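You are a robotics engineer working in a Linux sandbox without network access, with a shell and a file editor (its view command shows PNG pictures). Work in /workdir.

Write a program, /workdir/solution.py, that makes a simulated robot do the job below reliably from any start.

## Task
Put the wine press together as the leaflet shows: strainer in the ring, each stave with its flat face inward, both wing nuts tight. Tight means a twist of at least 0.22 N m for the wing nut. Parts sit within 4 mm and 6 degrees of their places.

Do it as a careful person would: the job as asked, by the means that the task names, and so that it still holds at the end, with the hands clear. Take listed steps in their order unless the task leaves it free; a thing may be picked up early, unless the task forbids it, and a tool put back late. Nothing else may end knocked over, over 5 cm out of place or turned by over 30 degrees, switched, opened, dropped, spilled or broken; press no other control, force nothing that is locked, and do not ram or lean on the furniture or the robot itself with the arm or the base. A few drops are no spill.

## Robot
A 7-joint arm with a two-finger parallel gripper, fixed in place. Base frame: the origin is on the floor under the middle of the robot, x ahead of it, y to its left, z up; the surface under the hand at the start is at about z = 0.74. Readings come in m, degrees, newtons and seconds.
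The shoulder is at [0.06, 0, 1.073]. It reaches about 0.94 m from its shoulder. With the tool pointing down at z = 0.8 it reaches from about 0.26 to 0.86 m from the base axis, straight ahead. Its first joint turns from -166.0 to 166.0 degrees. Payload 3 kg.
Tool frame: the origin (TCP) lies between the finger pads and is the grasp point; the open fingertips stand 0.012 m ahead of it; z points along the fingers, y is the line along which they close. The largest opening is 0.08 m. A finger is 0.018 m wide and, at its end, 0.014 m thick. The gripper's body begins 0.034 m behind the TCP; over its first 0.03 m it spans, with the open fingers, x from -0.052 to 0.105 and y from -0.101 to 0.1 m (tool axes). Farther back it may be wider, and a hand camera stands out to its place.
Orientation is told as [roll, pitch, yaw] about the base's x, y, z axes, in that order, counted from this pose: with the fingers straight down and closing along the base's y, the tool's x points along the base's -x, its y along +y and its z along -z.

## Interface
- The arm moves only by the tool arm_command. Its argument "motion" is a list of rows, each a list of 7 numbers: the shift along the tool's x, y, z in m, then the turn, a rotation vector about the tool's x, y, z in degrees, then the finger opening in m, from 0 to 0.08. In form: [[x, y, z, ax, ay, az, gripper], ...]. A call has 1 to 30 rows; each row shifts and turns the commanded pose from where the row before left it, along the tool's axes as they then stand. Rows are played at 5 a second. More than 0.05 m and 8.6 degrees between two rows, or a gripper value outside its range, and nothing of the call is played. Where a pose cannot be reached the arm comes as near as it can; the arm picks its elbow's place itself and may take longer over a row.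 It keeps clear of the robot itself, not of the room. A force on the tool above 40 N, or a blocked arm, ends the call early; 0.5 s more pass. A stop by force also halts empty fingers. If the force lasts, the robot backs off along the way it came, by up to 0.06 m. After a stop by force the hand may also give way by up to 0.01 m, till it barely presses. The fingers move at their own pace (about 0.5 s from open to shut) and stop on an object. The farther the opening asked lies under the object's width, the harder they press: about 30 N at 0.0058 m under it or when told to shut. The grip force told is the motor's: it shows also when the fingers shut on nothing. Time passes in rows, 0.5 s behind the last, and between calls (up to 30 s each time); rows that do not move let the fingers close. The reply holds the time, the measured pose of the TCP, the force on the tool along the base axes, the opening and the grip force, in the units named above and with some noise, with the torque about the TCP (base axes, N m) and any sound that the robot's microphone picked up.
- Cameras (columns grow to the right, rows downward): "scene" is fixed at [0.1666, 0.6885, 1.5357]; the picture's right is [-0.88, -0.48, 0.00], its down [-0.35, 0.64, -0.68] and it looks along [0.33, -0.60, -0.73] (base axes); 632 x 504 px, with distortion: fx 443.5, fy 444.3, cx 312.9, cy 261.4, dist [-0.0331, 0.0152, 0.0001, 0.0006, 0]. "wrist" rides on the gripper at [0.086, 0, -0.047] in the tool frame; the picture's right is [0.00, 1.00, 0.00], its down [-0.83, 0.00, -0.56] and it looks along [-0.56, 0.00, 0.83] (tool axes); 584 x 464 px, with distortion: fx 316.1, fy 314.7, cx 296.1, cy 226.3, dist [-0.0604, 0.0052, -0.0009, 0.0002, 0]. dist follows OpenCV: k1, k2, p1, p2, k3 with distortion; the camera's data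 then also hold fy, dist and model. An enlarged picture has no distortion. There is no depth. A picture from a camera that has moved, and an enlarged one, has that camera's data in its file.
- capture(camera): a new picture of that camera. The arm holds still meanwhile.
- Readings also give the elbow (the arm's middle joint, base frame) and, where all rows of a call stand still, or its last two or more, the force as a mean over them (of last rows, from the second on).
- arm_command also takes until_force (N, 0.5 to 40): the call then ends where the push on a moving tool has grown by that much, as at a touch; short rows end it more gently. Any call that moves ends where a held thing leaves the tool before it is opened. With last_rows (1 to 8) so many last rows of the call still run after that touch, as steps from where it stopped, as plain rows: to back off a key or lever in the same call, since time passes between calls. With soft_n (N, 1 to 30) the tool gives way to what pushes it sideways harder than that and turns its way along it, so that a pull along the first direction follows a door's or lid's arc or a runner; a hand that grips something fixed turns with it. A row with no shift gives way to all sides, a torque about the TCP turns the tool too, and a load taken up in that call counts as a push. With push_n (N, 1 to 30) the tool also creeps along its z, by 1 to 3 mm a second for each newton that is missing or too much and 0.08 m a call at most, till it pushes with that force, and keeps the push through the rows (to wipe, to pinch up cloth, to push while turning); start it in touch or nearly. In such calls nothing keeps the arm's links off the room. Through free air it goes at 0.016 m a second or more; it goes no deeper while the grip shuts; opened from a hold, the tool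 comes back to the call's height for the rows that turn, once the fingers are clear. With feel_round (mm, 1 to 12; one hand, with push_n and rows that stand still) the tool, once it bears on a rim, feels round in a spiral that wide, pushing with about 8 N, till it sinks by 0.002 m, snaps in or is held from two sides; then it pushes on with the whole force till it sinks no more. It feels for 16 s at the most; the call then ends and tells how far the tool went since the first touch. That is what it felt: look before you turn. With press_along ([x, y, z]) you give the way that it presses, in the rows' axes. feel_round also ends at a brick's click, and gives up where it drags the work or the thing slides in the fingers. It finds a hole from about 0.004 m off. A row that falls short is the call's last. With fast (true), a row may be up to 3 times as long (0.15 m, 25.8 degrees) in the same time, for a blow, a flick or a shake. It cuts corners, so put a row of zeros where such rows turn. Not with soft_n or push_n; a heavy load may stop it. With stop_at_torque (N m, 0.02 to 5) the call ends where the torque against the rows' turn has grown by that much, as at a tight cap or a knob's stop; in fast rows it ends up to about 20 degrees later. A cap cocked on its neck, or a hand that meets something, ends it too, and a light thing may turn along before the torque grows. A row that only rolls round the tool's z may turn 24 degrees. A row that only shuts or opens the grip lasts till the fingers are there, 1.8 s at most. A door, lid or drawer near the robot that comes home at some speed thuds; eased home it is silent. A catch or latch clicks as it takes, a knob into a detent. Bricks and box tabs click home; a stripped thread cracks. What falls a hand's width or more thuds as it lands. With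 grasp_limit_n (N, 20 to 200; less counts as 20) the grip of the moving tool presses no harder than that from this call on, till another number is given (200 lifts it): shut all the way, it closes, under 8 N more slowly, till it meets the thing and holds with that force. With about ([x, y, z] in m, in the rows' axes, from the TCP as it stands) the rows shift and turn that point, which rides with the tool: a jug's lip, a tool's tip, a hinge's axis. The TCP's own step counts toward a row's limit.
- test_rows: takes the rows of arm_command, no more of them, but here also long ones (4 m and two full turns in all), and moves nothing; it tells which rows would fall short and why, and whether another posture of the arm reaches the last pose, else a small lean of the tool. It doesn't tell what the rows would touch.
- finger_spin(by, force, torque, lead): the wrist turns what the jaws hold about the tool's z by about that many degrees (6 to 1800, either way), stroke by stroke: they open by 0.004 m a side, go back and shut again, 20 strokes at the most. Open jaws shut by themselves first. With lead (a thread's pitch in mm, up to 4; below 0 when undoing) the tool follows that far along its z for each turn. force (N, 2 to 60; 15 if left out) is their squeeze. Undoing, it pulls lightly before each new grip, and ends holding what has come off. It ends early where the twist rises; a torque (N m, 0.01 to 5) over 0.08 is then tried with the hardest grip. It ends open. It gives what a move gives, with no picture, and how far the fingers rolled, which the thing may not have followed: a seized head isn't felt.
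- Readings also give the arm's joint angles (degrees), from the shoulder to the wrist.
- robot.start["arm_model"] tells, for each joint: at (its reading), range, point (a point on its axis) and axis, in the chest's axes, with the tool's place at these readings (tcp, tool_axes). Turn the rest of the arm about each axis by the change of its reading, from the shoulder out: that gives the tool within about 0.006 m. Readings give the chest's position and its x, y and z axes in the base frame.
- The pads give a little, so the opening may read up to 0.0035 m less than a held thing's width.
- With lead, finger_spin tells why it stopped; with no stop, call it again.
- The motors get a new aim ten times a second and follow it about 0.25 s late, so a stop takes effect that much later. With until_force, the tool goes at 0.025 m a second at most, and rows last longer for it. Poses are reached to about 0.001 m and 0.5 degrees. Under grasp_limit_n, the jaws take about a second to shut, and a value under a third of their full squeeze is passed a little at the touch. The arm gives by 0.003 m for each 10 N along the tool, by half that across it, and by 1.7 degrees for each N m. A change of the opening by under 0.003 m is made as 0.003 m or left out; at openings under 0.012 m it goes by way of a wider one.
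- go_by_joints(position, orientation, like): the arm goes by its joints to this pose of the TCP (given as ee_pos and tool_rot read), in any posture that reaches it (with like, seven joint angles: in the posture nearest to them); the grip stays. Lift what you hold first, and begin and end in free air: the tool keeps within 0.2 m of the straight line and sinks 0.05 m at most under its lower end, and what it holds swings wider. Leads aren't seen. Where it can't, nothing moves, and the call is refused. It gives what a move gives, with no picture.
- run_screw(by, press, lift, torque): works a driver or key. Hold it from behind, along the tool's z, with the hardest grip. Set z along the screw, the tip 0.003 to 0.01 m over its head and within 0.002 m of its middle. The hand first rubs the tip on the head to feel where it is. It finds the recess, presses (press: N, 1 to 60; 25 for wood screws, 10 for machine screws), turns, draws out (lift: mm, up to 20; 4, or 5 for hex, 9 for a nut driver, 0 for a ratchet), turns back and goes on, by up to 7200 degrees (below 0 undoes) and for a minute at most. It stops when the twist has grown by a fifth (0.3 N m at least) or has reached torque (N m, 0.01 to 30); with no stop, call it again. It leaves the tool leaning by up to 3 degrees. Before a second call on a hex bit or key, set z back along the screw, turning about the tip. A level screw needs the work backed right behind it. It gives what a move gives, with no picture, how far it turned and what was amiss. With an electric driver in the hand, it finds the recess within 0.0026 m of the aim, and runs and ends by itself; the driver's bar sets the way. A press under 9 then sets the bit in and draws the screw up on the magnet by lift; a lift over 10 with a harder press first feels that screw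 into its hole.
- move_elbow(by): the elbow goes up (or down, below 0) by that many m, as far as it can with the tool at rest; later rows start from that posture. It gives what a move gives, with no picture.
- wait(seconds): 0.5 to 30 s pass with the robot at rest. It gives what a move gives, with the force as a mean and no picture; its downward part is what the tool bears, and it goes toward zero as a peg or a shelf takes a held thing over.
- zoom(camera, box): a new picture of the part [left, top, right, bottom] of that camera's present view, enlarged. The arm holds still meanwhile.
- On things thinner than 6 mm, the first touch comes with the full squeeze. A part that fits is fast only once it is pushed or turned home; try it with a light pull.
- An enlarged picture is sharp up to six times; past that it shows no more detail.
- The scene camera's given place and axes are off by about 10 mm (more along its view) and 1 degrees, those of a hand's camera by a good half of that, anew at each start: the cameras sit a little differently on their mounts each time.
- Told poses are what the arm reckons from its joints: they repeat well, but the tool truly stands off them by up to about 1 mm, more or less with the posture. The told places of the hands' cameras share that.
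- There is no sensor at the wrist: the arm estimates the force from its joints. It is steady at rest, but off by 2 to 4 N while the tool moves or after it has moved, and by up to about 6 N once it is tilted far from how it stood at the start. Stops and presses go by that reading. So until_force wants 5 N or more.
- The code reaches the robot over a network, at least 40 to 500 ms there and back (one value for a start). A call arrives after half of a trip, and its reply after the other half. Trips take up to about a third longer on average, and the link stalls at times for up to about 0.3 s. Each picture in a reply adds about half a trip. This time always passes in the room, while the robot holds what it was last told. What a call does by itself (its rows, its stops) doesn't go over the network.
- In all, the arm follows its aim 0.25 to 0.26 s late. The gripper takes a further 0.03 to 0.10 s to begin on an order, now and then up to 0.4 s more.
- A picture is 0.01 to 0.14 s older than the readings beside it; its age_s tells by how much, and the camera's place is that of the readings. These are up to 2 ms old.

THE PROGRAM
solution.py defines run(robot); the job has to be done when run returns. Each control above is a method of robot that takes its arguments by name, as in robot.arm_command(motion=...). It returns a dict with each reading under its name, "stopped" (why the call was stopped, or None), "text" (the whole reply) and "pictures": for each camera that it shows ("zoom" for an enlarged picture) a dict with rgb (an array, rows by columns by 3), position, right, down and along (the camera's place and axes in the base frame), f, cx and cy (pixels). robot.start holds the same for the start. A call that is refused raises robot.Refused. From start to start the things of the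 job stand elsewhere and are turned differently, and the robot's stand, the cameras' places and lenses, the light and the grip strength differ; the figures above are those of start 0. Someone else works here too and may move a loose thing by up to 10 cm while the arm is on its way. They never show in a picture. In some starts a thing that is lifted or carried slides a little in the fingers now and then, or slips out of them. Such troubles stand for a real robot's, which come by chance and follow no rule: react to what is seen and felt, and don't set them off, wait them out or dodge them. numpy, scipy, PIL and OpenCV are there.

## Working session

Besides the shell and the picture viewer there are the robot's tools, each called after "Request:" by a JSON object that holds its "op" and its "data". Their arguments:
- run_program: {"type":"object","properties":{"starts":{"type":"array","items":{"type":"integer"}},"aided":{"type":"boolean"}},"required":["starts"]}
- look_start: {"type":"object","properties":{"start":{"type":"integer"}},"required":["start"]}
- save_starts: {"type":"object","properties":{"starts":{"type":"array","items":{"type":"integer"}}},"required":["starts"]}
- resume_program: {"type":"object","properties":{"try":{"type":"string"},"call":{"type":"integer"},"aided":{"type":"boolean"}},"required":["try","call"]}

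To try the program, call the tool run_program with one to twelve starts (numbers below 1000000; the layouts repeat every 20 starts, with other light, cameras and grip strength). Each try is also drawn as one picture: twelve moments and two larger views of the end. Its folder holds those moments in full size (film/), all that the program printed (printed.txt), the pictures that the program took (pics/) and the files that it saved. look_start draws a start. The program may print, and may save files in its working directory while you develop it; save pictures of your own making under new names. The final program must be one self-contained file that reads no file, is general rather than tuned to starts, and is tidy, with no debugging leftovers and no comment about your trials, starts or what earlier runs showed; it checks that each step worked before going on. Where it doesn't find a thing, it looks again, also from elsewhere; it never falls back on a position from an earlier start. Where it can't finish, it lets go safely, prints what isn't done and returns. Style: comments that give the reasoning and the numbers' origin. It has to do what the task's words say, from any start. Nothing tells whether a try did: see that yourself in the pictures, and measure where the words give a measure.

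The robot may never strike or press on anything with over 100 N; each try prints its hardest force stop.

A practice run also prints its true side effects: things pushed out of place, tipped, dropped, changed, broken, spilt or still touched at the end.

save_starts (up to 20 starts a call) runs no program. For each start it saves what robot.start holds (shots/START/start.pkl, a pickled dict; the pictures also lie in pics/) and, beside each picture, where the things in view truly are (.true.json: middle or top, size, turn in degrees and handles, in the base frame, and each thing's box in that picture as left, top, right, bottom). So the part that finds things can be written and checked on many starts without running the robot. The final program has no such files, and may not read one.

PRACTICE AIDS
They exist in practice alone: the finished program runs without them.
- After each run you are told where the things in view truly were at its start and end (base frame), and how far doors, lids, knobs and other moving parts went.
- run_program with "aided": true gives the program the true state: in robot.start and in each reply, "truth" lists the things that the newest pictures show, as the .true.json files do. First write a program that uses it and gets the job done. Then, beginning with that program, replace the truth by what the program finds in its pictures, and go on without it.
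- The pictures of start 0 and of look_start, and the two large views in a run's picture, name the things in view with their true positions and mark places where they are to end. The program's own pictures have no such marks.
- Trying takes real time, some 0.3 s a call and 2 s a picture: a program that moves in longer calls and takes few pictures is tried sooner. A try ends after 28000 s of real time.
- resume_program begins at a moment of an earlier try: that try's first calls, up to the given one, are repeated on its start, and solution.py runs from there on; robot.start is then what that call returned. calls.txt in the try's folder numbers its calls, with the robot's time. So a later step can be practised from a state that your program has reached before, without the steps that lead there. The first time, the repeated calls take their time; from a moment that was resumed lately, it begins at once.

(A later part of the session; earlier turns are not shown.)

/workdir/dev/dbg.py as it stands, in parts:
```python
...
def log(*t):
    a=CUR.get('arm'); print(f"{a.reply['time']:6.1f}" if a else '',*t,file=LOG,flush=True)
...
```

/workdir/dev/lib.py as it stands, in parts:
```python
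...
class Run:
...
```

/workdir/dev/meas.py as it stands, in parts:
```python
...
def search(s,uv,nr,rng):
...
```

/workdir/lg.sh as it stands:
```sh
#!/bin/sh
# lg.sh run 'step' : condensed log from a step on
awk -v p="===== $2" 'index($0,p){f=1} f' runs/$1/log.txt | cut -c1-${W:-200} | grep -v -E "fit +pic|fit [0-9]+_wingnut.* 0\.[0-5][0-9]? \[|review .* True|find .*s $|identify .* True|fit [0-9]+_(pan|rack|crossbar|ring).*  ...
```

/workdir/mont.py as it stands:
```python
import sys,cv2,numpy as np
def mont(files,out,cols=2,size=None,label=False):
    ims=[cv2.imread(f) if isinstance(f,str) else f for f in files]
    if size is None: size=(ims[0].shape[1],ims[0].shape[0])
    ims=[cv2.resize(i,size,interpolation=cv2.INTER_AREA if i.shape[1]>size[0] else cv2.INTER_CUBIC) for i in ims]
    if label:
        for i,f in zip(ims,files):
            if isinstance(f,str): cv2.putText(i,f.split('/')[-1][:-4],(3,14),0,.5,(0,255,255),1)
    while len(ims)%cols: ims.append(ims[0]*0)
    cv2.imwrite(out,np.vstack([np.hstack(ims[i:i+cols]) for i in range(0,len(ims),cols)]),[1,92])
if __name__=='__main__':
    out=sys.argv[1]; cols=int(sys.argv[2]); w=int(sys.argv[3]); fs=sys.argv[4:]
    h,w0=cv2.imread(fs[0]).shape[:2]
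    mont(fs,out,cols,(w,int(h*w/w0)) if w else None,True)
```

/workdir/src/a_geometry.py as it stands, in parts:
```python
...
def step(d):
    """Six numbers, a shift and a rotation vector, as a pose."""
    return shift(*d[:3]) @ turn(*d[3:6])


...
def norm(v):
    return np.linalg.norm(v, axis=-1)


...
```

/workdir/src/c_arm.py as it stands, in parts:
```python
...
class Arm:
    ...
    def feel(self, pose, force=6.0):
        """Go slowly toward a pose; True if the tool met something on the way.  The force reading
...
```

View /workdir/v/a.jpg

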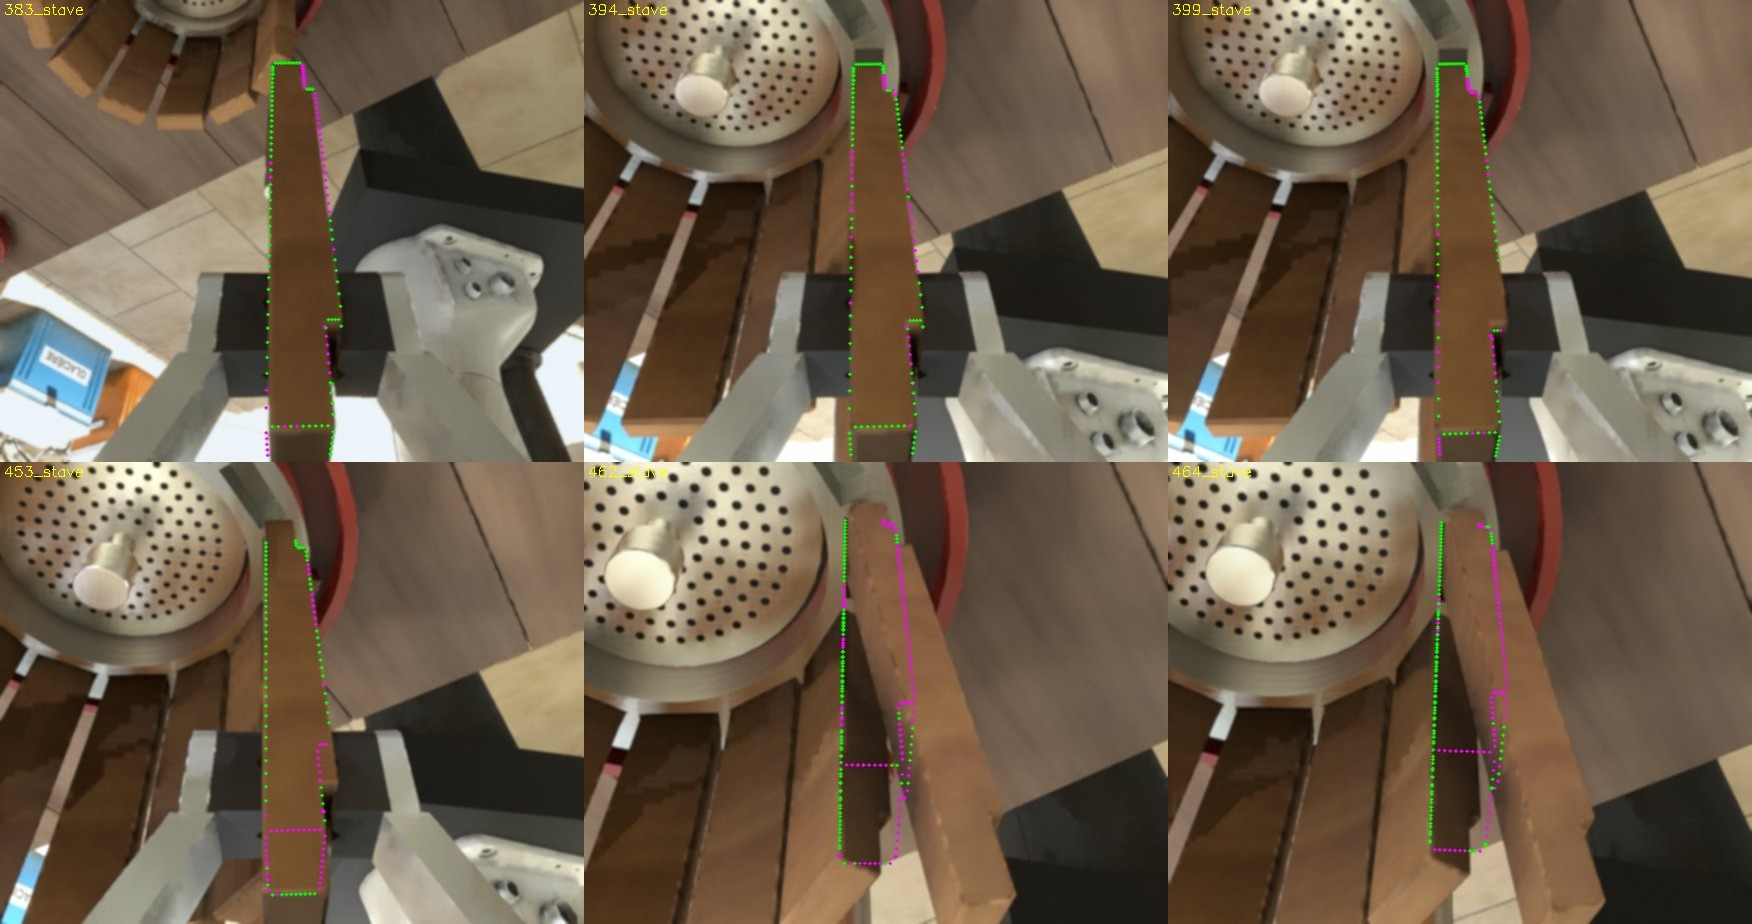

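```bash
cd /workdir; W=180 ./lg.sh 038_start43 "wing nut 2 0" | head -70; echo; echo ------; W=180 ./lg.sh 038_start44 "laying out a wing nut 0" | grep -v -E "fit .*(crossbar|stud|pan)" | head -150
```

```text
1705.6 ===== wing nut 2 0
1705.6   choose 0.3s cost 0 open 0.054 [[0.43, 27.2, -15.54, 30.24]]
1712.5   fit 805_wingnut pic 232  0.78 [-0.1 -0.3 -0. ][ 0.   0.  -0.1] [[0.4429 0.0941 0.7402] yaw 89.8 lean 0.0]
1712.5   fit 806_wingnut pic 232  0.77 [-0.1 -0.3 -0. ][0.  0.  0.3] [[0.4429 0.0941 0.7402] yaw 89.8 lean 0.0]
1712.5   choose 3.4s cost 0 open 0.058 [[0.4, -13.95, 7.23, 29.12], [0.5, 70.13, -28.21, 10.2]]
1720.2   fit 818_wingnut pic 234  0.82 [ 0.1  0.3 -0. ][ 0.   0.  -0.4] [[0.443  0.0943 0.7402] yaw 89.4 lean 0.0]
1732.0   fit 819_wingnut pic 235  0.72 [-0.9 -0.  -0.2][0.  0.  0.4] [[0.442  0.0943 0.74  ] yaw 89.8 lean 0.0]
1737.1   feel False left [-0.2 -0.2 -0.4] | p [0.4438 0.0945 0.7609] pol [-14.   7.  29.] F [-0.6, 1.1, 1.3] T [-0.11, -0.15, -0.06] w 0.0578 
1740.5   grip 0.0 39.1 | p [0.4439 0.0945 0.7611] pol [-14.   7.  29.] F [-0.3, 0.8, 1.2] T [-0.1, -0.11, -0.07] w 0.0452 
1742.4 take wing nut 24s 
1742.4   choose 1.1s cost 0 open 0.051 [[0.5, 25.22, -13.03, 27.24]]
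1746.6   STOP 26 {} | p [0.4325 0.1984 1.0444] pol [11. -3. 23.] F [-1.1, -0.1, 0.7] T [-0.04, -0.21, -0.09] w 0.0 stopped in row 13: the held thing left the tool; t
1746.6   SOUND ['heard: thud']
1746.6 !! bring the arm did not get to its aim (stopped in row 13: the held thing left the tool; the commanded pose is now the measured one)
1746.6 !! bring the arm did not get to its aim (stopped in row 13: the held thing left the tool; the commanded pose is now the measured one)
1746.6 !! set_in the arm did not get to its aim (stopped in row 13: the held thing left the tool; the commanded pose is now the measured one)
1749.2 recover  1s 
1749.2 ===== wing nut 2 1
1749.2   choose 0.3s cost 0 open 0.000 [[0.46, 27.36, -15.63, 30.2]]
1752.8 identify wing nut 3s False
1752.8 identify wing nut 3s False
1752.8 identify wing nut 3s False
1752.8   choose 0.5s cost 0 open 0.000 [[0.46, 0.05, -0.03, 34.0]]
1757.5   choose 1.7s cost 0 open 0.000 [[0.56, 27.83, -15.87, 30.07]]
1765.0 identify wing nut 5s False
1765.0 identify wing nut 5s False
1765.0 identify wing nut 5s False
1765.0   choose 1.0s cost 0 open 0.000 [[0.56, 27.83, -15.87, 30.07]]
1770.0 !! choose no pose of the hand is both in reach and clear
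1770.0 !! take no pose of the hand is both in reach and clear
1770.0 !! set_down no pose of the hand is both in reach and clear
1774.7 recover  2s 
1774.7 ===== wing nut 2 2
1774.7   choose 0.3s cost 0 open 0.000 [[0.56, 27.84, -15.88, 30.06]]
1777.7 !! choose no pose of the hand is both in reach and clear
1777.7 !! take no pose of the hand is both in reach and clear
1777.7 !! set_down no pose of the hand is both in reach and clear
1782.3 recover  2s 
1782.3 ===== wing nut 2 3
1782.3   choose 0.3s cost 0 open 0.000 [[0.56, 27.84, -15.88, 30.06]]
1785.3 !! choose no pose of the hand is both in reach and clear
1785.3 !! take no pose of the hand is both in reach and clear
1785.3 !! set_down no pose of the hand is both in reach and clear
1790.1 recover  2s 
1790.1 ===== wing nut 2 4
1790.1   choose 0.3s cost 0 open 0.000 [[0.56, 27.84, -15.88, 30.06]]
1793.3 !! choose no pose of the hand is both in reach and clear
1793.3 !! take no pose of the hand is both in reach and clear
1793.3 !! set_down no pose of the hand is both in reach and clear
1797.9 recover  2s 
1797.9 ===== wing nut 2 5
1797.9   choose 0.3s cost 0 open 0.000 [[0.56, 27.84, -15.88, 30.06]]
1801.0 !! choose no pose of the hand is both in reach and clear
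1801.0 !! take no pose of the hand is both in reach and clear
1801.0 !! set_down no pose of the hand is both in reach and clear
1805.8 recover  2s 
1805.8 ===== wing nut 2 6

------
1312.4 ===== laying out a wing nut 0
1312.4   choose 0.3s cost 0 open 0.012 [[0.47, -27.41, 15.65, 30.18]]
1317.0   fit 701_wingnut pic 257  0.92 [-0.5  1.1  0.1][0.3 1.9 3.6] [[0.5054 0.015  0.7504] yaw -89.5 lean 90.3]
1317.0   fit 702_wingnut pic 257  0.95 [-0.5  1.1  0.2][  0.7   1.9 -12.5] [[0.5054 0.015  0.7504] yaw -89.5 lean 90.3]
1317.0   fit 703_wingnut pic 257  0.93 [-0.5  1.3  0.1][-0.1  2.  14.1] [[0.5053 0.0152 0.7504] yaw -89.4 lean 90.2]
1317.0   choose 4.9s cost 10 open 0.058 [[0.43, -1.45, -0.31, -12.3], [0.57, 99.71, -49.28, -8.43]]
1325.9   fit 715_wingnut pic 259  0.78 [-0.1  0.6  0.2][ 1.2 -0.1  0.7] [[0.5053 0.0157 0.7506] yaw -89.5 lean 91.5]
1325.9   fit 716_wingnut pic 259  0.78 [-0.1  0.5  0.2][  1.1  -0.6 -16.6] [[0.5053 0.0156 0.7506] yaw -89.9 lean 91.5]
1325.9   fit 717_wingnut pic 259  0.79 [-0.   0.7  0.2][ 1.2  0.3 18.3] [[0.5053 0.0157 0.7506] yaw -89.4 lean 91.5]
1334.3   fit 718_wingnut pic 260  0.75 [ 0.2  0.4 -0.5][-1.2  0.4 -0.5] [[0.5055 0.0161 0.7501] yaw -88.9 lean 90.3]
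1334.3   fit 719_wingnut pic 260  0.74 [ 0.2  0.4 -0.5][ -1.1   0.6 -18.5] [[0.5055 0.0161 0.7501] yaw -88.9 lean 90.4]
1334.3   fit 720_wingnut pic 260  0.67 [ 0.6  0.6 -0.9][-2.2 -0.  17.8] [[0.506  0.0163 0.7497] yaw -89.0 lean 89.3]
1338.6   feel False left [0.2 0.2 0.6] | p [0.4892 0.0157 0.7548] pol [ -1.  -0. -12.] F [0.3, -1.0, 0.6] T [0.04, -0.18, 0.14] w 0.0585 
1341.2   grip 0.0 27.2 | p [0.4891 0.0156 0.7548] pol [ -1.  -0. -12.] F [0.0, -1.1, 0.8] T [0.04, -0.19, 0.15] w 0.0452 
1342.5 take wing nut 21s 
1342.5   choose 0.5s cost 10 open 0.051 [[0.57, 69.72, -46.85, 17.24]]
1349.4   fit 721_wingnut pic 261 HELD 0.69 [ 0.5  0.2 -1.6][-0.6 -0.1  0. ] [[ 0.6244 -0.0941  0.9539] yaw -30.1 lean 27.4]
1349.4   fit 724_wingnut pic 261 HELD 0.7 [ 0.5  0.2 -1.7][-0.6 -0.1  0. ] [[ 0.6245 -0.0941  0.9538] yaw -30.1 lean 27.4]
1349.4   fit 727_wingnut pic 261 HELD 0.63 [5.1 8.1 6.1][-1.2 -0.   0.1] [[ 0.6244 -0.0941  0.9539] yaw -30.0 lean 26.8]
1349.4   fit 730_wingnut pic 261 HELD 0.71 [ 2.   2.7 -1.3][ 9.3 -0.3  0.1] [[ 0.6245 -0.0941  0.9539] yaw -30.1 lean 27.4]
1349.4   fit 733_wingnut pic 261 HELD 0.7 [-0.9 -2.3 -2.5][-10.6  -0.1   0. ] [[ 0.6245 -0.0941  0.9539] yaw -30.1 lean 27.5]
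1349.4   fit 739_wingnut pic 261 HELD 0.62 [-2.2 -4.3 -3.4][-18.1   0.1  -0.4] [[ 0.6245 -0.0938  0.9543] yaw -30.3 lean 29.9]
1349.4 bring  13s 
1349.4 bring  13s 
1360.5   feel False left [ 0.8  0.9 -0.2] | p [ 0.6212 -0.0982  0.7707] pol [ 70. -46.  17.] F [1.5, -2.3, 0.0] T [0.28, -0.27, -0.13] w 0.0452 
1361.5   fit 745_wingnut pic 263 HELD 0.61 [-0.2 -0.2  0.4][-0.3 -0.5  0.3] [[ 0.6233 -0.095   0.7528] yaw -30.1 lean 27.7]
1361.5   fit 754_wingnut pic 263 HELD 0.66 [-1.8 -2.8 -0.9][-9.9 -0.   0.1] [[ 0.6233 -0.0949  0.7526] yaw -30.1 lean 28.1]
1361.5   fit 760_wingnut pic 263 HELD 0.62 [-3.2 -5.3 -3. ][-19.2  -0.    0.9] [[ 0.6233 -0.0948  0.752 ] yaw -29.5 lean 28.8]
1366.0   feel False left [ 0.1  0.2 -0.3] | p [ 0.6223 -0.0974  0.7615] pol [ 71. -46.  17.] F [1.8, -1.7, 0.0] T [0.16, -0.17, -0.07] w 0.0452 
1367.1 set_in  26s 
1369.2   grip 0.057 0.0 | p [ 0.6224 -0.0973  0.7616] pol [ 71. -46.  17.] F [1.8, -1.6, 0.2] T [0.16, -0.17, -0.06] w 0.0571 
1370.7 let_go  2s 
1370.7   choose 0.1s cost 0 open 0.057 [[0.57, 85.67, -33.9, 2.56]]
1374.7   fit 764_wingnut pic 264  0.79 [ 0.2 -0.8 -0. ][ 0.   0.  -1.1] [[ 0.6258 -0.0926  0.7406] yaw -29.8 lean 0.0]
1374.7 set_down wing nut 53s 
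1374.7 lay_out wing nut 57s 
1374.7 ===== laying out a wing nut 0
1374.7   choose 0.6s cost 0 open 0.057 [[0.58, 116.32, -30.48, -15.07]]
1380.5   fit 774_wingnut pic 265  0.81 [-0.2 -0.5 -0.1][-0.2  1.5  2.3] [[0.4925 0.4215 0.7502] yaw 19.4 lean 89.7]
1380.5   fit 775_wingnut pic 265  0.87 [-0.2 -0.3  0.6][  2.5   1.3 -11.4] [[0.4925 0.4217 0.7508] yaw 19.4 lean 92.1]
1380.5   fit 776_wingnut pic 265  0.86 [-0.3 -0.5 -0. ][-0.5  1.5 13.5] [[0.4924 0.4215 0.7502] yaw 19.4 lean 89.8]
1380.5   choose 38.1s cost 100 open 0.058 [[0.6, 67.17, -18.3, 7.7], [0.42, -87.01, 21.97, 1.15], [0.42, 94.0, -29.93, -2.09]]
1408.6   fit 787_wingnut pic 267  0.84 [ 0.3 -0.1 -0.5][-2.1 -0.5  4.4] [[0.4928 0.4216 0.7503] yaw 19.1 lean 90.1]
1408.6   fit 788_wingnut pic 267  0.82 [ 0.2 -0.  -0.1][ -0.7  -0.3 -12.3] [[0.4927 0.4217 0.7507] yaw 19.1 lean 91.5]
1408.6   fit 789_wingnut pic 267  0.82 [-0.1 -0.1 -0.2][-0.7  0.2 13.7] [[0.4924 0.4216 0.7506] yaw 20.2 lean 91.5]
1416.9   fit 790_wingnut pic 268  0.82 [-0.5 -0.  -0.3][0.4 0.3 1.6] [[0.4923 0.4216 0.7501] yaw 19.4 lean 90.5]
1416.9   fit 791_wingnut pic 268  0.83 [-0.5 -0.  -0.2][  0.4   0.1 -16.1] [[0.4923 0.4216 0.7501] yaw 19.3 lean 90.4]
1416.9   fit 792_wingnut pic 268  0.67 [-0.8 -0.3 -0.3][-0.1  2.7 13.6] [[0.4919 0.4213 0.75  ] yaw 21.8 lean 90.5]
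1421.3   feel False left [ 0.5 -0.3  0.4] | p [0.4984 0.4032 0.7558] pol [ 67. -20.   9.] F [0.6, -0.4, 1.4] T [0.24, -0.26, 0.07] w 0.0571 
1424.0   grip 0.0 27.2 | p [0.4985 0.4031 0.7558] pol [ 67. -20.   9.] F [0.7, -0.4, 1.5] T [0.24, -0.26, 0.05] w 0.0452 
1425.5 take wing nut 55s 
1425.5   choose 1.1s cost 403 open 0.051 [[0.6, 78.7, -21.47, 4.48], [0.6, -102.0, 29.34, -6.24]]
1428.0   STOP 21 {} | p [0.4988 0.4023 0.967 ] pol [ 67. -19.   8.] F [1.9, -0.3, 0.6] T [0.1, -0.04, 0.06] w 0.0 stopped in row 6: the held thing left the tool; th
1428.0   SOUND ['heard: thud']
1428.0 !! bring the arm did not get to its aim (stopped in row 6: the held thing left the tool; the commanded pose is now the measured one)
1428.0 !! bring the arm did not get to its aim (stopped in row 6: the held thing left the tool; the commanded pose is now the measured one)
1428.0 !! set_in the arm did not get to its aim (stopped in row 6: the held thing left the tool; the commanded pose is now the measured one)
1428.0 !! set_down the arm did not get to its aim (stopped in row 6: the held thing left the tool; the commanded pose is now the measured one)
1428.0 !! lay_out the arm did not get to its aim (stopped in row 6: the held thing left the tool; the commanded pose is now the measured one)
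1430.0 recover  1s 
1430.0 ===== laying out a wing nut 1
1430.0   choose 0.2s cost 0 open 0.000 [[0.6, 85.88, -33.91, 2.44]]
1433.0 identify wing nut 3s False
1433.0 identify wing nut 3s False
1433.0 identify wing nut 3s False
1433.0   choose 0.4s cost 8 open 0.000 [[0.53, -0.06, 0.02, 19.0]]
1438.1   choose 1.5s cost 0 open 0.000 [[0.48, 27.4, -15.65, 30.19]]
1444.3   fit 798_wingnut pic 271  0.75 [ 3.7 -0.6  0.1][ 0.5 -7.6  0.3] [[0.4096 0.28   0.7504] yaw -18.5 lean 90.5]
1444.3   fit 799_wingnut pic 271  0.71 [ 3.8 -0.6  0.1][-1.7 -7.4 -7.3] [[0.4097 0.28   0.7503] yaw -18.5 lean 90.2]
1444.3   fit 800_wingnut pic 271  0.9 [ 3.6 -0.5  0.1][ 2.4 -7.3  1.9] [[0.4095 0.2801 0.7503] yaw -18.4 lean 90.2]
1444.3 !! choose no pose of the hand is both in reach and clear
1444.3 !! take no pose of the hand is both in reach and clear
1444.3 !! set_down no pose of the hand is both in reach and clear
1444.3 lay_out wing nut 15s 
1444.3 ===== crossbar 0
1444.3   choose 1.2s cost 0 open 0.040 [[0.63, 53.66, 0.0, -0.0], [0.39, -38.15, -0.0, -0.0]]
1463.0   grip 0.0 26.9 | p [0.147  0.6255 0.8589] pol [54.  0. -0.] F [1.5, -1.7, 2.6] T [0.19, -0.21, 0.03] w 0.0201 
1464.5 take crossbar 14s 
1464.5   choose 0.3s cost 0 open 0.026 [[0.39, 141.9, 0.0, 0.0]]
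1470.4 bring  9s 
1470.4 bring  9s 
1483.1   feel True left [ 0.2 -0.5 -2.8] | p [0.3085 0.2959 0.9991] pol [142.   0.  -0.] F [0.1, -1.2, -6.1] T [0.3, -0.31, 0.17] w 0.0201 stopped in row 1: the force on the tool c
1484.2 set_in  27s 
1487.4   grip 0.027 0.1 | p [0.3087 0.2959 0.9993] pol [142.   0.  -0.] F [-0.1, -1.8, -0.5] T [0.33, -0.34, 0.14] w 0.0269 
1488.8 let_go  4s 
1491.0 inspect crossbar 2s (array([0.0002, 0.0007, 0.0011]), np.float64(0.07464638547546072))
1491.0 ===== wing nut 1 0
1491.0   choose 0.3s cost 0 open 0.027 [[0.54, 147.76, -18.14, -28.76]]
1496.2   fit 839_wingnut pic 282  0.82 [-0.3 -0.  -0. ][0.  0.  0.1] [[ 0.6255 -0.0926  0.7406] yaw -29.7 lean 0.0]
1496.2   fit 840_wingnut pic 282  0.83 [-0.2 -0.  -0. ][ 0.   0.  -0.9] [[ 0.6255 -0.0926  0.7406] yaw -29.7 lean 0.0]
1496.2   choose 3.5s cost 0 open 0.058 [[0.57, 69.46, -28.09, 10.53], [0.47, -34.95, 17.19, 24.59]]
1503.8   fit 852_wingnut pic 284  0.88 [ 0.4 -0.3 -0. ][0. 0. 0.] [[ 0.6259 -0.0929  0.7406] yaw -29.7 lean 0.0]
1513.8   fit 853_wingnut pic 285  0.79 [-0.3  0.9 -0.4][0. 0. 0.] [[ 0.6256 -0.092   0.7402] yaw -29.6 lean 0.0]
1518.0   feel False left [-0.3 -0.7 -0.1] | p [ 0.6267 -0.09    0.761 ] pol [ 69. -28.  11.] F [-0.3, -2.3, 0.8] T [0.34, -0.32, 0.14] w 0.0581 
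1520.6   grip 0.0 26.6 | p [ 0.6267 -0.0899  0.7611] pol [ 69. -28.  11.] F [-0.4, -2.4, 0.7] T [0.34, -0.33, 0.14] w 0.0452 
1521.9 take wing nut 18s 
1521.9   choose 0.6s cost 0 open 0.051 [[0.47, -20.02, 10.3, 28.28]]
1528.3   fit 854_wingnut pic 286 HELD 0.74 [ 0.2  0.1 -0.5][ 1.1  0.  -0. ] [[0.4103 0.318  1.0205] yaw -18.2 lean 0.9]
1528.3   fit 857_wingnut pic 286 HELD 0.73 [ 0.2  0.2 -0.5][ 1.2 -0.   0. ] [[0.4103 0.318  1.0204] yaw -18.1 lean 1.0]
1528.3   fit 860_wingnut pic 286 HELD 0.64 [2.4 6.6 7.5][-0.6 -0.2 -0.3] [[0.4107 0.3186 1.0181] yaw -18.4 lean 0.9]
1528.3   fit 863_wingnut pic 286 HELD 0.71 [ 1.3  3.6 -1.3][11.1 -0.  -0. ] [[0.4103 0.318  1.0204] yaw -18.2 lean 0.9]
1528.3   fit 866_wingnut pic 286 HELD 0.7 [-0.8 -3.  -1.4][-9.1  0.   0.1] [[0.4105 0.3183 1.0194] yaw -18.0 lean 0.7]
1528.3   fit 869_wingnut pic 286 HELD 0.65 [ 3.   6.1 -2. ][20.4 -3.1 -1.3] [[0.411  0.3174 1.0211] yaw -18.9 lean 3.4]
1528.3 bring  12s 
1528.3 bring  12s 
1536.3   feel False left [ 0.  -0.1 -0.1] | p [0.4113 0.32   0.9636] pol [ 29. -15.  27.] F [0.5, -2.4, 0.2] T [0.35, -0.34, 0.23] w 0.0452 
1537.4   fit 879_wingnut pic 290 HELD 0.74 [ 0.2  0.  -0.1][-0.2 -0.5 -0.1] [[0.4109 0.3174 0.9419] yaw -18.3 lean 0.6]
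1537.4   fit 882_wingnut pic 290 HELD 0.74 [ 0.2  0.  -0.1][-0.2 -0.5 -0.1] [[0.4109 0.3174 0.9419] yaw -18.3 lean 0.6]
1537.4   fit 888_wingnut pic 290 HELD 0.73 [ 1.4  3.5 -1. ][ 9.8 -0.5 -0.2] [[0.4109 0.3174 0.9418] yaw -18.4 lean 0.6]
1537.4   fit 891_wingnut pic 290 HELD 0.75 [-0.9 -3.5 -0. ][-10.1  -0.5  -0.1] [[0.4109 0.3174 0.9419] yaw -18.4 lean 0.6]
1537.4   fit 894_wingnut pic 290 HELD 0.73 [ 2.3  6.7 -2.3][19.1  0.1 -0.2] [[0.4107 0.3173 0.9419] yaw -18.4 lean 0.9]
1544.4   feel True left [-0.1  0.2 -3.4] | p [0.4111 0.3199 0.9548] pol [ 30. -15.  27.] F [0.7, -2.8, 2.1] T [0.4, -0.23, 0.21] w 0.0452 stopped in row 2: the force on the tool ch
1550.9   STOP 6 {'until_force': 5} | p [0.4127 0.3184 0.9545] pol [-20.  11.  29.] F [-0.4, -1.6, -1.6] T [0.23, -0.16, 0.1] w 0.0452 stopped in row 5: the force on the tool change
1552.8 thread_takes  25s True
1552.8 set_in  64s 
1554.8   grip 0.057 0.0 | p [0.4127 0.3184 0.9546] pol [-20.  11.  29.] F [-0.5, -1.4, -0.8] T [0.21, -0.16, 0.13] w 0.0575 
1556.0 let_go  3s 
1556.0   choose 0.2s cost 0 open 0.080 [[0.48, -29.34, 7.35, 13.08]]
1559.2   fit 903_wingnut pic 294  0.82 [ 0.5 -0.3 -1.2][0.  0.  0.2] [[0.4111 0.3174 0.932 ] yaw -67.8 lean 0.0]
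1559.2   fit 904_wingnut pic 294  0.78 [ 1.  -0.3  1.2][0.  0.  0.2] [[0.4116 0.3174 0.9309] yaw -67.8 lean 0.0]
1559.2   fit 905_wingnut pic 294  0.82 [ 0.5 -0.3 -1.2][ 0.   0.  30.2] [[0.4111 0.3174 0.932 ] yaw -67.8 lean 0.0]
1559.2   fit 908_wingnut pic 294  0.76 [ 1.  -0.3  1. ][  0.    0.  -29.8] [[0.4116 0.3174 0.9307] yaw -67.7 lean 0.0]
1559.2 see_nut wing nut 5s 0.005773539805191907
1559.2   choose 4.4s cost 3 open 0.080 [[0.46, -15.66, -3.51, 5.67], [0.45, -15.85, -3.06, 9.16], [0.44, -17.69, 1.21, 12.86], [0.44, -19.44, 5.17, 12.48], [0.45, -20.87, 8.41, 8.4
1569.1   feel False left [ 0.4 -0.1  0.3] | p [0.448  0.2752 0.9604] pol [-17.  -1.   3.] F [0.1, 0.0, -0.7] T [0.09, -0.16, 0.04] w 0.0799 
1594.6 crank wing nut 77s (True, np.float64(-1147.7823342257757))
1594.6   choose 0.1s cost 0 open 0.080 [[0.48, -0.03, 0.01, 15.0]]
1599.1   fit 916_wingnut pic 296  0.72 [-0.9 -0.3 -2. ][ 0.   0.  -1.2] [[0.4103 0.3169 0.9299] yaw -69.0 lean 0.0]
1599.1   fit 917_wingnut pic 296  0.78 [-0.3  0.3 -1.7][ 0.   0.  -1.4] [[0.4109 0.3176 0.9273] yaw -69.2 lean 0.0]
1599.1   fit 919_wingnut pic 296  0.81 [-0.2  0.4 -2.1][ 0.   0.  28.6] [[0.411  0.3177 0.927 ] yaw -69.2 lean 0.0]
1599.1   fit 920_wingnut pic 296  0.72 [-0.9 -0.3 -2.1][  0.    0.  -31.2] [[0.4104 0.3169 0.9298] yaw -69.0 lean 0.0]
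1599.1 see_nut wing nut 5s 0.0008341378969587421
1599.1   choose 4.1s cost 3 open 0.080 [[0.46, -15.49, -3.63, 5.87], [0.45, -15.75, -2.99, 9.24], [0.44, -17.66, 1.44, 12.98], [0.44, -19.34, 5.23, 12.4], [0.45, -20.77, 8.47, 8.28
1610.0   feel False left [-0.1  0.   0.1] | p [0.4483 0.275  0.9557] pol [-17.  -1.   3.] F [1.4, 0.1, -0.6] T [0.03, -0.24, 0.2] w 0.0799 
1622.5   STOP 38 {'until_force': 9} | p [0.4485 0.279  0.9529] pol [-17.  -0.   2.] F [-1.5, -2.4, 0.5] T [0.4, -0.34, 0.08] w 0.0799 stopped in row 7: the force on the tool change
1623.6 crank wing nut 43s (False, np.float64(-389.1545390843655))
1623.6   choose 0.2s cost 0 open 0.080 [[0.48, -29.34, 7.35, 13.08]]
1626.7   fit 929_wingnut pic 298  0.87 [-0.1 -0.6 -0.8][0.  0.  4.8] [[0.4107 0.3169 0.9262] yaw -24.3 lean 0.0]
1626.7   fit 930_wingnut pic 298  0.82 [ 0.1 -0.6 -0.7][0.  0.  4.9] [[0.4109 0.3168 0.9259] yaw -24.2 lean 0.0]
1626.7   fit 931_wingnut pic 298  0.86 [-0.  -0.6 -0.9][ 0.   0.  34.9] [[0.4108 0.3168 0.9261] yaw -24.2 lean 0.0]
1626.7   fit 932_wingnut pic 298  0.84 [ 0.1 -0.6 -0.6][ 0.  0. 35.] [[0.4109 0.3168 0.926 ] yaw -24.1 lean 0.0]
1626.7   fit 933_wingnut pic 298  0.82 [ 0.  -0.6 -1. ][  0.   0. -25.] [[0.4109 0.3168 0.926 ] yaw -24.1 lean 0.0]
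1626.7   fit 934_wingnut pic 298  0.87 [-0.1 -0.6 -0.5][  0.    0.  -25.1] [[0.4108 0.3169 0.9261] yaw -24.3 lean 0.0]
1626.7 see_nut wing nut 5s -1.4472015812727612e-05
1626.7   choose 2.0s cost 7 open 0.054 [[0.47, 70.54, 31.52, -5.53]]
1637.6   feel False left [-0.4 -0.3  0.7] | p [0.4202 0.3016 0.9749] pol [71. 32. -5.] F [1.6, -1.1, 2.2] T [0.04, -0.08, 0.19] w 0.0541 
1641.0   feel False left [0.7 0.2 1. ] | p [0.4111 0.3149 0.9446] pol [69. 31. -6.] F [0.7, -1.3, 1.1] T [0.15, -0.21, 0.2] w 0.0541 
1642.9   grip 0.054 0.0 | p [0.4117 0.3149 0.9453] pol [69. 31. -6.] F [0.8, -1.2, 0.6] T [0.16, -0.17, 0.23] w 0.0541 
1647.7   grip 0.0 15.1 | p [0.4121 0.3151 0.9453] pol [69. 31. -6.] F [1.5, -0.4, 2.0] T [-0.18, -0.28, 0.56] w 0.019 
1650.9   grip 0.054 0.1 | p [0.4121 0.315  0.9452] pol [69. 31. -7.] F [0.5, -0.5, 1.5] T [-0.05, -0.17, 0.16] w 0.0541 
```

```bash
cd /workdir; awk '/===== wing nut 2 1/{f=1} /===== wing nut 2 2/{f=0} f' runs/038_start43/log.txt | grep " fit " | cut -c1-160 | tail -8; grep "_pan" runs/038_start43/log.txt | tail -1 | cut -c1-160; grep "_pan" runs/038_start44/log.txt | tail -1| cut -c1-160; ls runs/038_start43/pics | tail -4;  ls runs/038_start44/pics | tail -3; python3 - <<'P'
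import sys; sys.path.insert(0,'/workdir/dev')
from lib import *
R=Run('038_start43'); S=Run('038_start44')
mont('/workdir/v/a.jpg',3,584,[R.files[-7],R.files[-8],R.files[-1],S.files[269],S.files[270],S.files[-1]]) if 0 else None
import os
os.system('python3 /workdir/mont.py /workdir/v/a.jpg 3 584 '+' '.join([R.files[-7],R.files[-8],R.files[-1],S.files[269],S.files[270],S.files[-1]]))
P
```

```text
1770.0   fit 843_wingnut pic 239  0.2 [-5.8 -1.5 -0. ][-0.  -0.6  2.4] [[0.5075 0.2159 0.7499] yaw 160.5 lean 90.0]
1770.0   fit 844_wingnut pic 239  0.4 [10.9 -4.7 -0.2][1.7 7.6 0.1] [[0.5242 0.2128 0.7497] yaw 169.2 lean 89.3]
1770.0   fit 845_wingnut pic 239  0.13 [-5.5 -1.7  0.1][ 1.  -2.3  4.3] [[0.5078 0.2158 0.7499] yaw 158.8 lean 90.3]
1770.0   fit 846_wingnut pic 239  0.23 [1.4 2.7 0. ][ 0.   0.  -5.7] [[0.5341 0.2038 0.7403] yaw -61.3 lean 0.0]
1770.0   fit 847_wingnut pic 239  0.21 [ 5.3 -1.6  0. ][ 0.1  3.  -1.5] [[0.5469 0.1971 0.7544] yaw -70.2 lean 118.0]
1770.0   fit 848_wingnut pic 239  0.27 [3.1 0.9 2.3][ 1.6 -4.4 -0.3] [[0.552  0.2367 0.7738] yaw -113.8 lean 91.6]
1770.0   fit 849_wingnut pic 239  0.19 [3.6 1.2 1. ][-3.  -2.5 -4.6] [[0.5526 0.237  0.7725] yaw -112.0 lean 87.8]
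1770.0   fit 850_wingnut pic 239  0.28 [ 4.2  1.9 -3.6][ 3.9 -0.  -2.9] [[0.5531 0.2377 0.7679] yaw -109.2 lean 93.7]
1558.9   fit 740_pan pic 220  0.86 [ 0.1 -1.1  0.2][ 0.   0.  -0.1] [[0.3555 0.3762 0.7399] yaw -40.7 lean 0.0]
1528.3   fit 875_pan pic 287  0.83 [0.5 0.1 0.3][0.  0.  0.1] [[0.309  0.2952 0.7398] yaw 12.1 lean 0.0]
982_zoom.json
982_zoom.png
983_zoom.json
983_zoom.png
990_zoom.png
995_zoom.json
995_zoom.png
```

View /workdir/v/a.jpg

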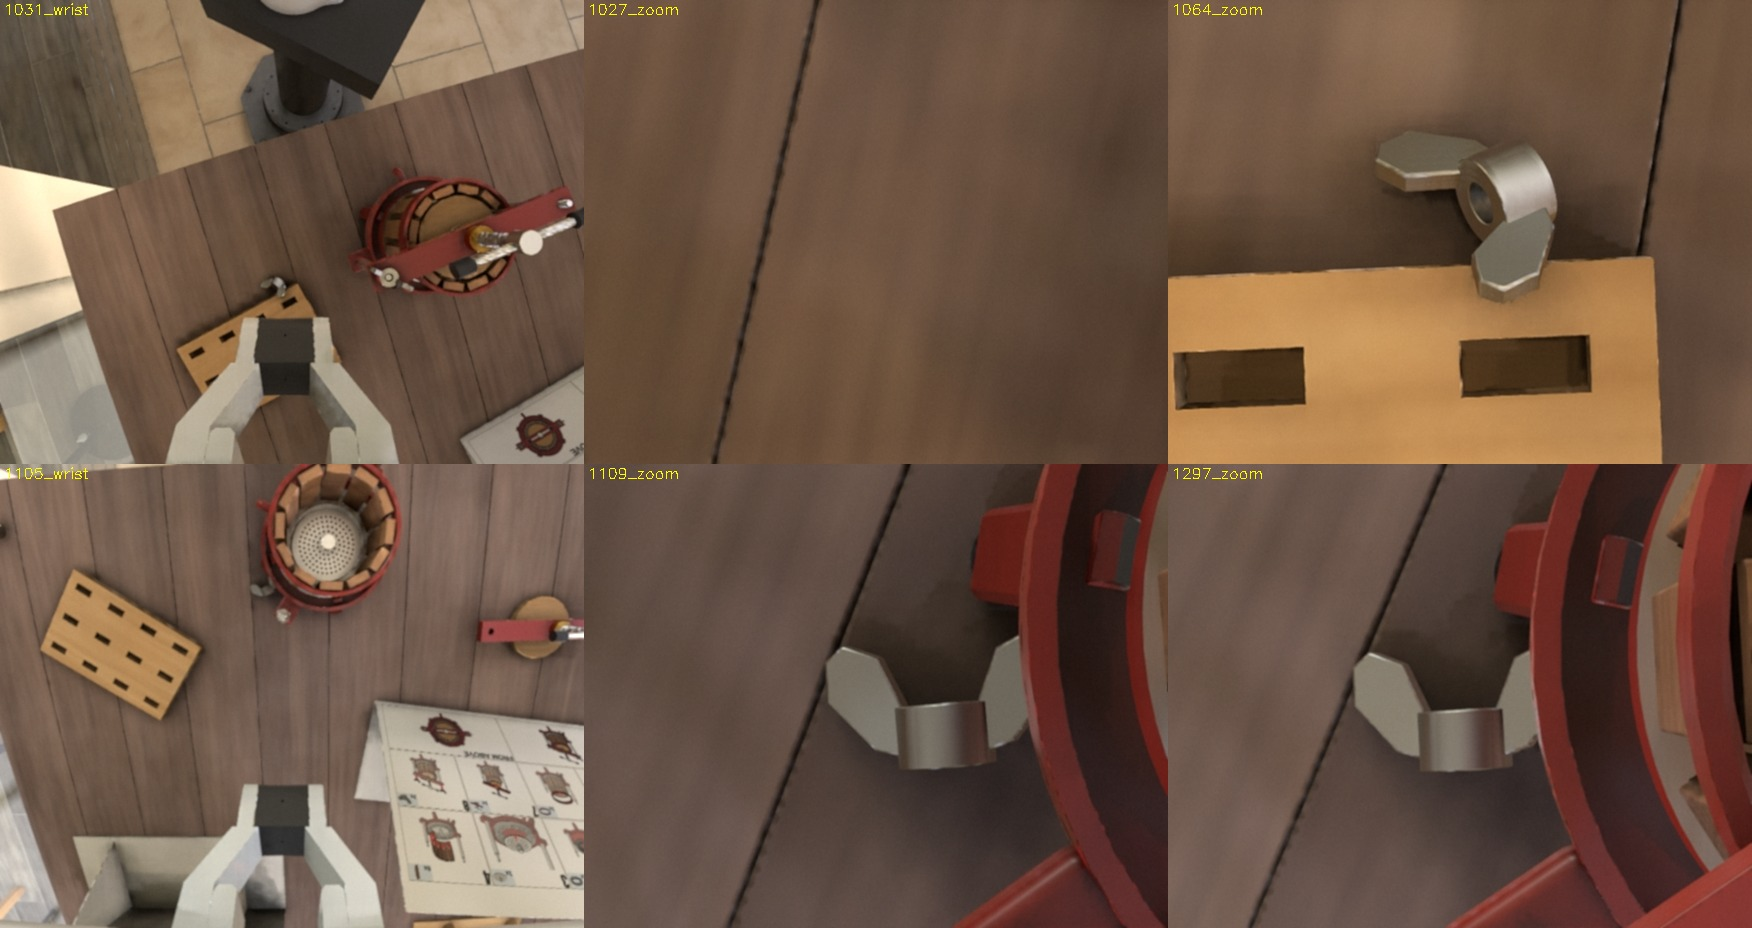

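```bash
cd /workdir; python3 - <<'P'
import glob,re,collections
import numpy as np
cnt=collections.Counter(); takes=collections.Counter(); nrun=0
for f in sorted(glob.glob('runs/03[2-8]_*/log.txt')):
    L=open(f).read().split('\n'); last=None; step=''; nrun+=1; gp=None
    for i,l in enumerate(L):
        if '=====' in l: step=l[13:]
        if 'grip 0.0 ' in l: gp=np.array(re.search(r'p \[([^\]]*)\]',l)[1].split(),float)
        m=re.match(r'\s*([\d.]+) take ([a-z ]+?) \d',l)
        if m: last=(m[2],float(m[1])); takes[m[2]]+=1
        if ('left the tool' in l and 'STOP' in l) or ('slipped out' in l and '!! set_in' in l):
            p=re.search(r'p \[([^\]]*)\]',l); p=np.array(p[1].split(),float) if p else np.zeros(3)
            cnt[last[0]]+=1
            if last[0]!='stave': print(f.split('/')[1],step,'|',last[0],'moved',np.linalg.norm((p-gp)[:2]).round(2),'z',p[2].round(2))
print(nrun,cnt,takes)
P
```

```text
034_start2 stave 1 0 | strainer moved 0.0 z 0.87
034_start2 wing nut 1 0 | wing nut moved 0.0 z 0.95
034_start2 wing nut 1 1 | wing nut moved 0.06 z 0.76
035_start0 ring 0 | ring moved 0.0 z 0.9
035_start0 hoop 0 | hoop moved 0.0 z 0.89
035_start0 laying out a wing nut 1 | wing nut moved 0.22 z 0.79
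035_start0 laying out a wing nut 2 | wing nut moved 0.09 z 0.97
035_start0 wing nut 2 0 | wing nut moved 0.0 z 0.79
035_start6 crossbar 0 | crossbar moved 0.0 z 0.89
035_start6 wing nut 2 0 | wing nut moved 0.0 z 0.79
035_start8 strainer 0 | strainer moved 0.09 z 0.98
036_start13 stave 1 0 | strainer moved 0.0 z 0.87
036_start13 laying out a wing nut 0 | wing nut moved 0.63 z 0.97
036_start15 wing nut 1 0 | wing nut moved 0.07 z 1.05
036_start8 hoop 0 | hoop moved 0.2 z 0.97
036_start8 laying out a wing nut 0 | hoop moved 0.0 z 0.78
036_start9 laying out a wing nut 0 | wing nut moved 0.0 z 0.86
037_start12 wing nut 2 0 | wing nut moved 0.1 z 1.05
037_start26 wing nut 2 0 | wing nut moved 0.0 z 0.95
037_start26 wing nut 2 1 | wing nut moved 0.34 z 1.0
037_start32 strainer 0 | strainer moved 0.0 z 0.91
038_start43 hoop 0 | hoop moved 0.2 z 0.97
038_start43 wing nut 2 0 | wing nut moved 0.1 z 1.04
038_start44 hoop 2 | hoop moved 0.16 z 0.97
038_start44 laying out a wing nut 0 | wing nut moved 0.0 z 0.97
038_start46 strainer 1 | ring moved 0.0 z 0.79
038_start46 wing nut 1 0 | wing nut moved 0.0 z 0.89
038_start46 wing nut 1 1 | wing nut moved 0.0 z 0.78
038_start46 wing nut 2 0 | wing nut moved 0.0 z 0.78
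038_start48 laying out a wing nut 0 | hoop moved 0.0 z 0.78
45 Counter({'wing nut': 17, 'stave': 12, 'hoop': 6, 'strainer': 4, 'ring': 2, 'crossbar': 1}) Counter({'stave': 510, 'wing nut': 189, 'strainer': 48, 'ring': 45, 'hoop': 44, 'crossbar': 40})
```

```bash
cd /workdir; awk '/===== wing nut 2 1/{f=1} /===== wing nut 2 2/{f=0} f' runs/038_start43/log.txt | grep -E " fit .* 0\.[4-9]|identify" | cut -c1-160 | tail -8; python3 - <<'P'
import glob,re
import numpy as np
rows=[]
for f in sorted(glob.glob('runs/03[4-8]_*/log.txt')):
    L=open(f).read().split('\n')
    for i,l in enumerate(L):
        if 'identify wing nut' in l and ' fit ' in L[i-1]:
            k=1; s=[]
            while ' fit ' in L[i-k]: s.append(float(re.search(r'pic \d+ +([\d.]+)',L[i-k])[1])); k+=1
            rows.append((max(s),'True' in l,f.split('/')[1],l[:7]))
t=np.array([r[0] for r in rows if r[1]]); print(len(t),np.percentile(t,[0,1,5,25,50]))
print(sorted(r for r in rows if r[1])[:16]); print(sorted(r for r in rows if not r[1])[-6:])
P
cat dev/e9.py; cat dev/t4.py | head -20; head -5 runs/038_start43/calls.txt; tail -3 runs/038_start43/calls.txt
```

```text
1770.0   fit 846_wingnut pic 239  0.23 [1.4 2.7 0. ][ 0.   0.  -5.7] [[0.5341 0.2038 0.7403] yaw -61.3 lean 0.0]
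1770.0   fit 847_wingnut pic 239  0.21 [ 5.3 -1.6  0. ][ 0.1  3.  -1.5] [[0.5469 0.1971 0.7544] yaw -70.2 lean 118.0]
1770.0   fit 848_wingnut pic 239  0.27 [3.1 0.9 2.3][ 1.6 -4.4 -0.3] [[0.552  0.2367 0.7738] yaw -113.8 lean 91.6]
1770.0   fit 849_wingnut pic 239  0.19 [3.6 1.2 1. ][-3.  -2.5 -4.6] [[0.5526 0.237  0.7725] yaw -112.0 lean 87.8]
1770.0   fit 850_wingnut pic 239  0.28 [ 4.2  1.9 -3.6][ 3.9 -0.  -2.9] [[0.5531 0.2377 0.7679] yaw -109.2 lean 93.7]
1770.0 identify wing nut 4s True
1770.0 identify wing nut 4s True
1770.0 identify wing nut 4s True
299 [0.49   0.5198 0.68   0.8    0.85  ]
[(0.49, True, '038_start43', '1793.3 '), (0.51, True, '038_start43', '1777.7 '), (0.51, True, '038_start43', '1785.3 '), (0.52, True, '038_start43', '1770.0 '), (0.54, True, '037_start26', '1894.9 '), (0.59, True, '038_start43', '1801.0 '), (0.6, True, '037_start26', '1901.7 '), (0.61, True, '037_start26', '1909.1 '), (0.61, True, '037_start26', '1915.9 '), (0.64, True, '037_start38', '1150.9 '), (0.65, True, '037_start32', '1295.7 '), (0.65, True, '038_start40', '1302.2 '), (0.66, True, '036_start17', ' 818.4 '), (0.67, True, '038_start49', ' 967.5 '), (0.68, True, '036_start13', '2004.8 '), (0.68, True, '036_start15', '1358.1 ')]
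[(0.2, False, '037_start26', '1787.1 '), (0.27, False, '037_start26', '1890.4 '), (0.29, False, '037_start26', '1821.5 '), (0.3, False, '037_start26', '1540.0 '), (0.34, False, '037_start26', '1813.4 '), (0.35, False, '038_start43', '1765.0 ')]

DROPS={3:(0.0,1),7:(0.18,2),13:(0.06,0)}
_bring=Handler.bring
def _b(self,seat):
    a=self.arm
    if self.held.name=='stave' and seat.carrier:
        CUR['k']=CUR.get('k',0)+1
        if CUR['k'] in DROPS:
            h,extra=DROPS[CUR['k']]
            top=raised(a.aim,a.aim[2,3]+h+.004); way=line(a.aim,top)
            more=arc(top,raised(level(at(self.pan.pose))@shift(z=top[2,3]-.74)@turn(y=180)@turn(z=90),top[2,3])) if h>.1 else [top@shift(.006*k,.004*k) for k in (1,1,1,1,1)]
            n=len(way)+extra; way=(way+more)[:n+3]; rows=a.rows(way)
            for r in rows[n-1:]: r[6]=0.03
            a.note(a.robot.arm_command(motion=rows)); a.aim=a.pose; a.opening=.03; a.go(raised(a.aim,a.aim[2,3]+.02)); a.grip(0.0)
            raise Trouble('injected drop')
    return _bring(self,seat)
Handler.bring=_b
def _idt(self,r,dt,part,*a,**k):
    if part.name=='stave' and r:
        t=self.arm.robot.capture(camera='wrist').get('truth',[]); CUR['n']+=1
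        t=[(round(norm(np.array(q['centre'])-part.centre())*1e3,1),q['tilt'],q['yaw']) for q in t if 'oak' in q['name']]
        log('  TRUTH',min(t,default=None),'believed',P(part.pose))
wrapm(Retriever,'identify',_idt)
from lib import *
def overviews(run):
    d=glob.glob(f'/workdir/runs/{run}*')[0]
    fs=[f for f in sorted(glob.glob(d+'/pics/*_wrist.png'),key=lambda f:int(f.split('/')[-1].split('_')[0])) if '/000_' not in f][:3]
    return [loadpic(f,np.zeros(6)) for f in fs]
def screen(p):
    mount=np.eye(4); mount[:3,:3]=np.array([[0,1,0],[-.83,0,-.56],[-.56,0,.83]]).T; mount[:3,3]=.086,0,-.047
    p.screen=place(hand_shapes(.08)[:4],p.told@inv(mount))
RUNS=['019_start2','022_start4','023_start6','023_start11','022_start12','020_start16','018_start0','016_start15']
if __name__=='__main__':
  rows=[]
  for run in RUNS:
    ps=overviews(run); [screen(p) for p in ps]
    tint=np.median(np.vstack([(lambda c,s,_:c[s])(*flat_view(p,p.eye*[1,1,0]+[0,0,.74],.15,.01)) for p in ps]),0)
    mid=bearing(ps[1].eye-SHOULDER); row=[]
    u,v=np.meshgrid(np.arange(1.0,-1.0,-.007),np.arange(1.1,-.1,-.007)); pts=apply(level([.06,0,.74],mid),np.stack([v,u,0*u],-1))
    im=np.zeros((*u.shape,3),np.uint8); ch=im.copy(); best=np.full(u.shape,9.)
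    for p in ps:
        px=p.project(pts); seen=p.inside(px); seen[seen]=~hidden(pts[seen],p.eye,p.screen); L=p.sample(px); d=norm(pts-p.eye); use=seen&(d<best); best[use]=d[use]
        im[use]=np.clip(np.exp(L)-16,0,255)[use][:,::-1]; c=chroma(L)-tint
1 1.4 s test_rows
2 4.0 s arm_command
3 5.3 s arm_command
4 5.8 s capture
5 6.7 s test_rows
1002 1801.6 s zoom
1003 1804.6 s arm_command
1004 1805.8 s arm_command
```

```bash
cd /workdir; python3 - <<'P'
import glob,re,collections
import numpy as np
rows=[]
for f in sorted(glob.glob('runs/03[5-8]_*/log.txt')):
    L=open(f).read().split('\n'); step=''; feel=None; n=0
    for i,l in enumerate(L):
        if '=====' in l: step=l[13:]; n=0
        m=re.search(r'feel (\w+) left \[([^\]]*)\]',l)
        if m: feel=(m[1],float(m[2].split()[2])); n+= m[1]=='True' and feel[1]<-8
        if ' set_in ' in l and '!!' not in l: rows.append((step.split()[0],feel,n,f.split('/')[1],l[:7]))
for k in ('stave','ring','strainer','hoop','crossbar'):
    r=[x for x in rows if x[0]==k]; print(k,len(r),collections.Counter(round(x[1][1]) for x in r).most_common(),'rim hits',collections.Counter(x[2] for x in r))
print([x for x in rows if x[0]=='stave' and x[1][1]<-4.5])
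P
```

```text
stave 441 [(-2, 256), (-1, 94), (0, 63), (1, 12), (-3, 11), (-4, 4), (-7, 1)] rim hits Counter({0: 345, 1: 73, 2: 17, 4: 4, 5: 1, 3: 1})
ring 39 [(0, 31), (-1, 4), (1, 4)] rim hits Counter({0: 39})
strainer 41 [(-2, 35), (-1, 6)] rim hits Counter({0: 40, 1: 1})
hoop 35 [(0, 33), (-1, 1), (1, 1)] rim hits Counter({0: 35})
crossbar 34 [(-2, 23), (-3, 11)] rim hits Counter({0: 34})
[('stave', ('True', -7.0), 2, '038_start50', ' 625.9 ')]
```

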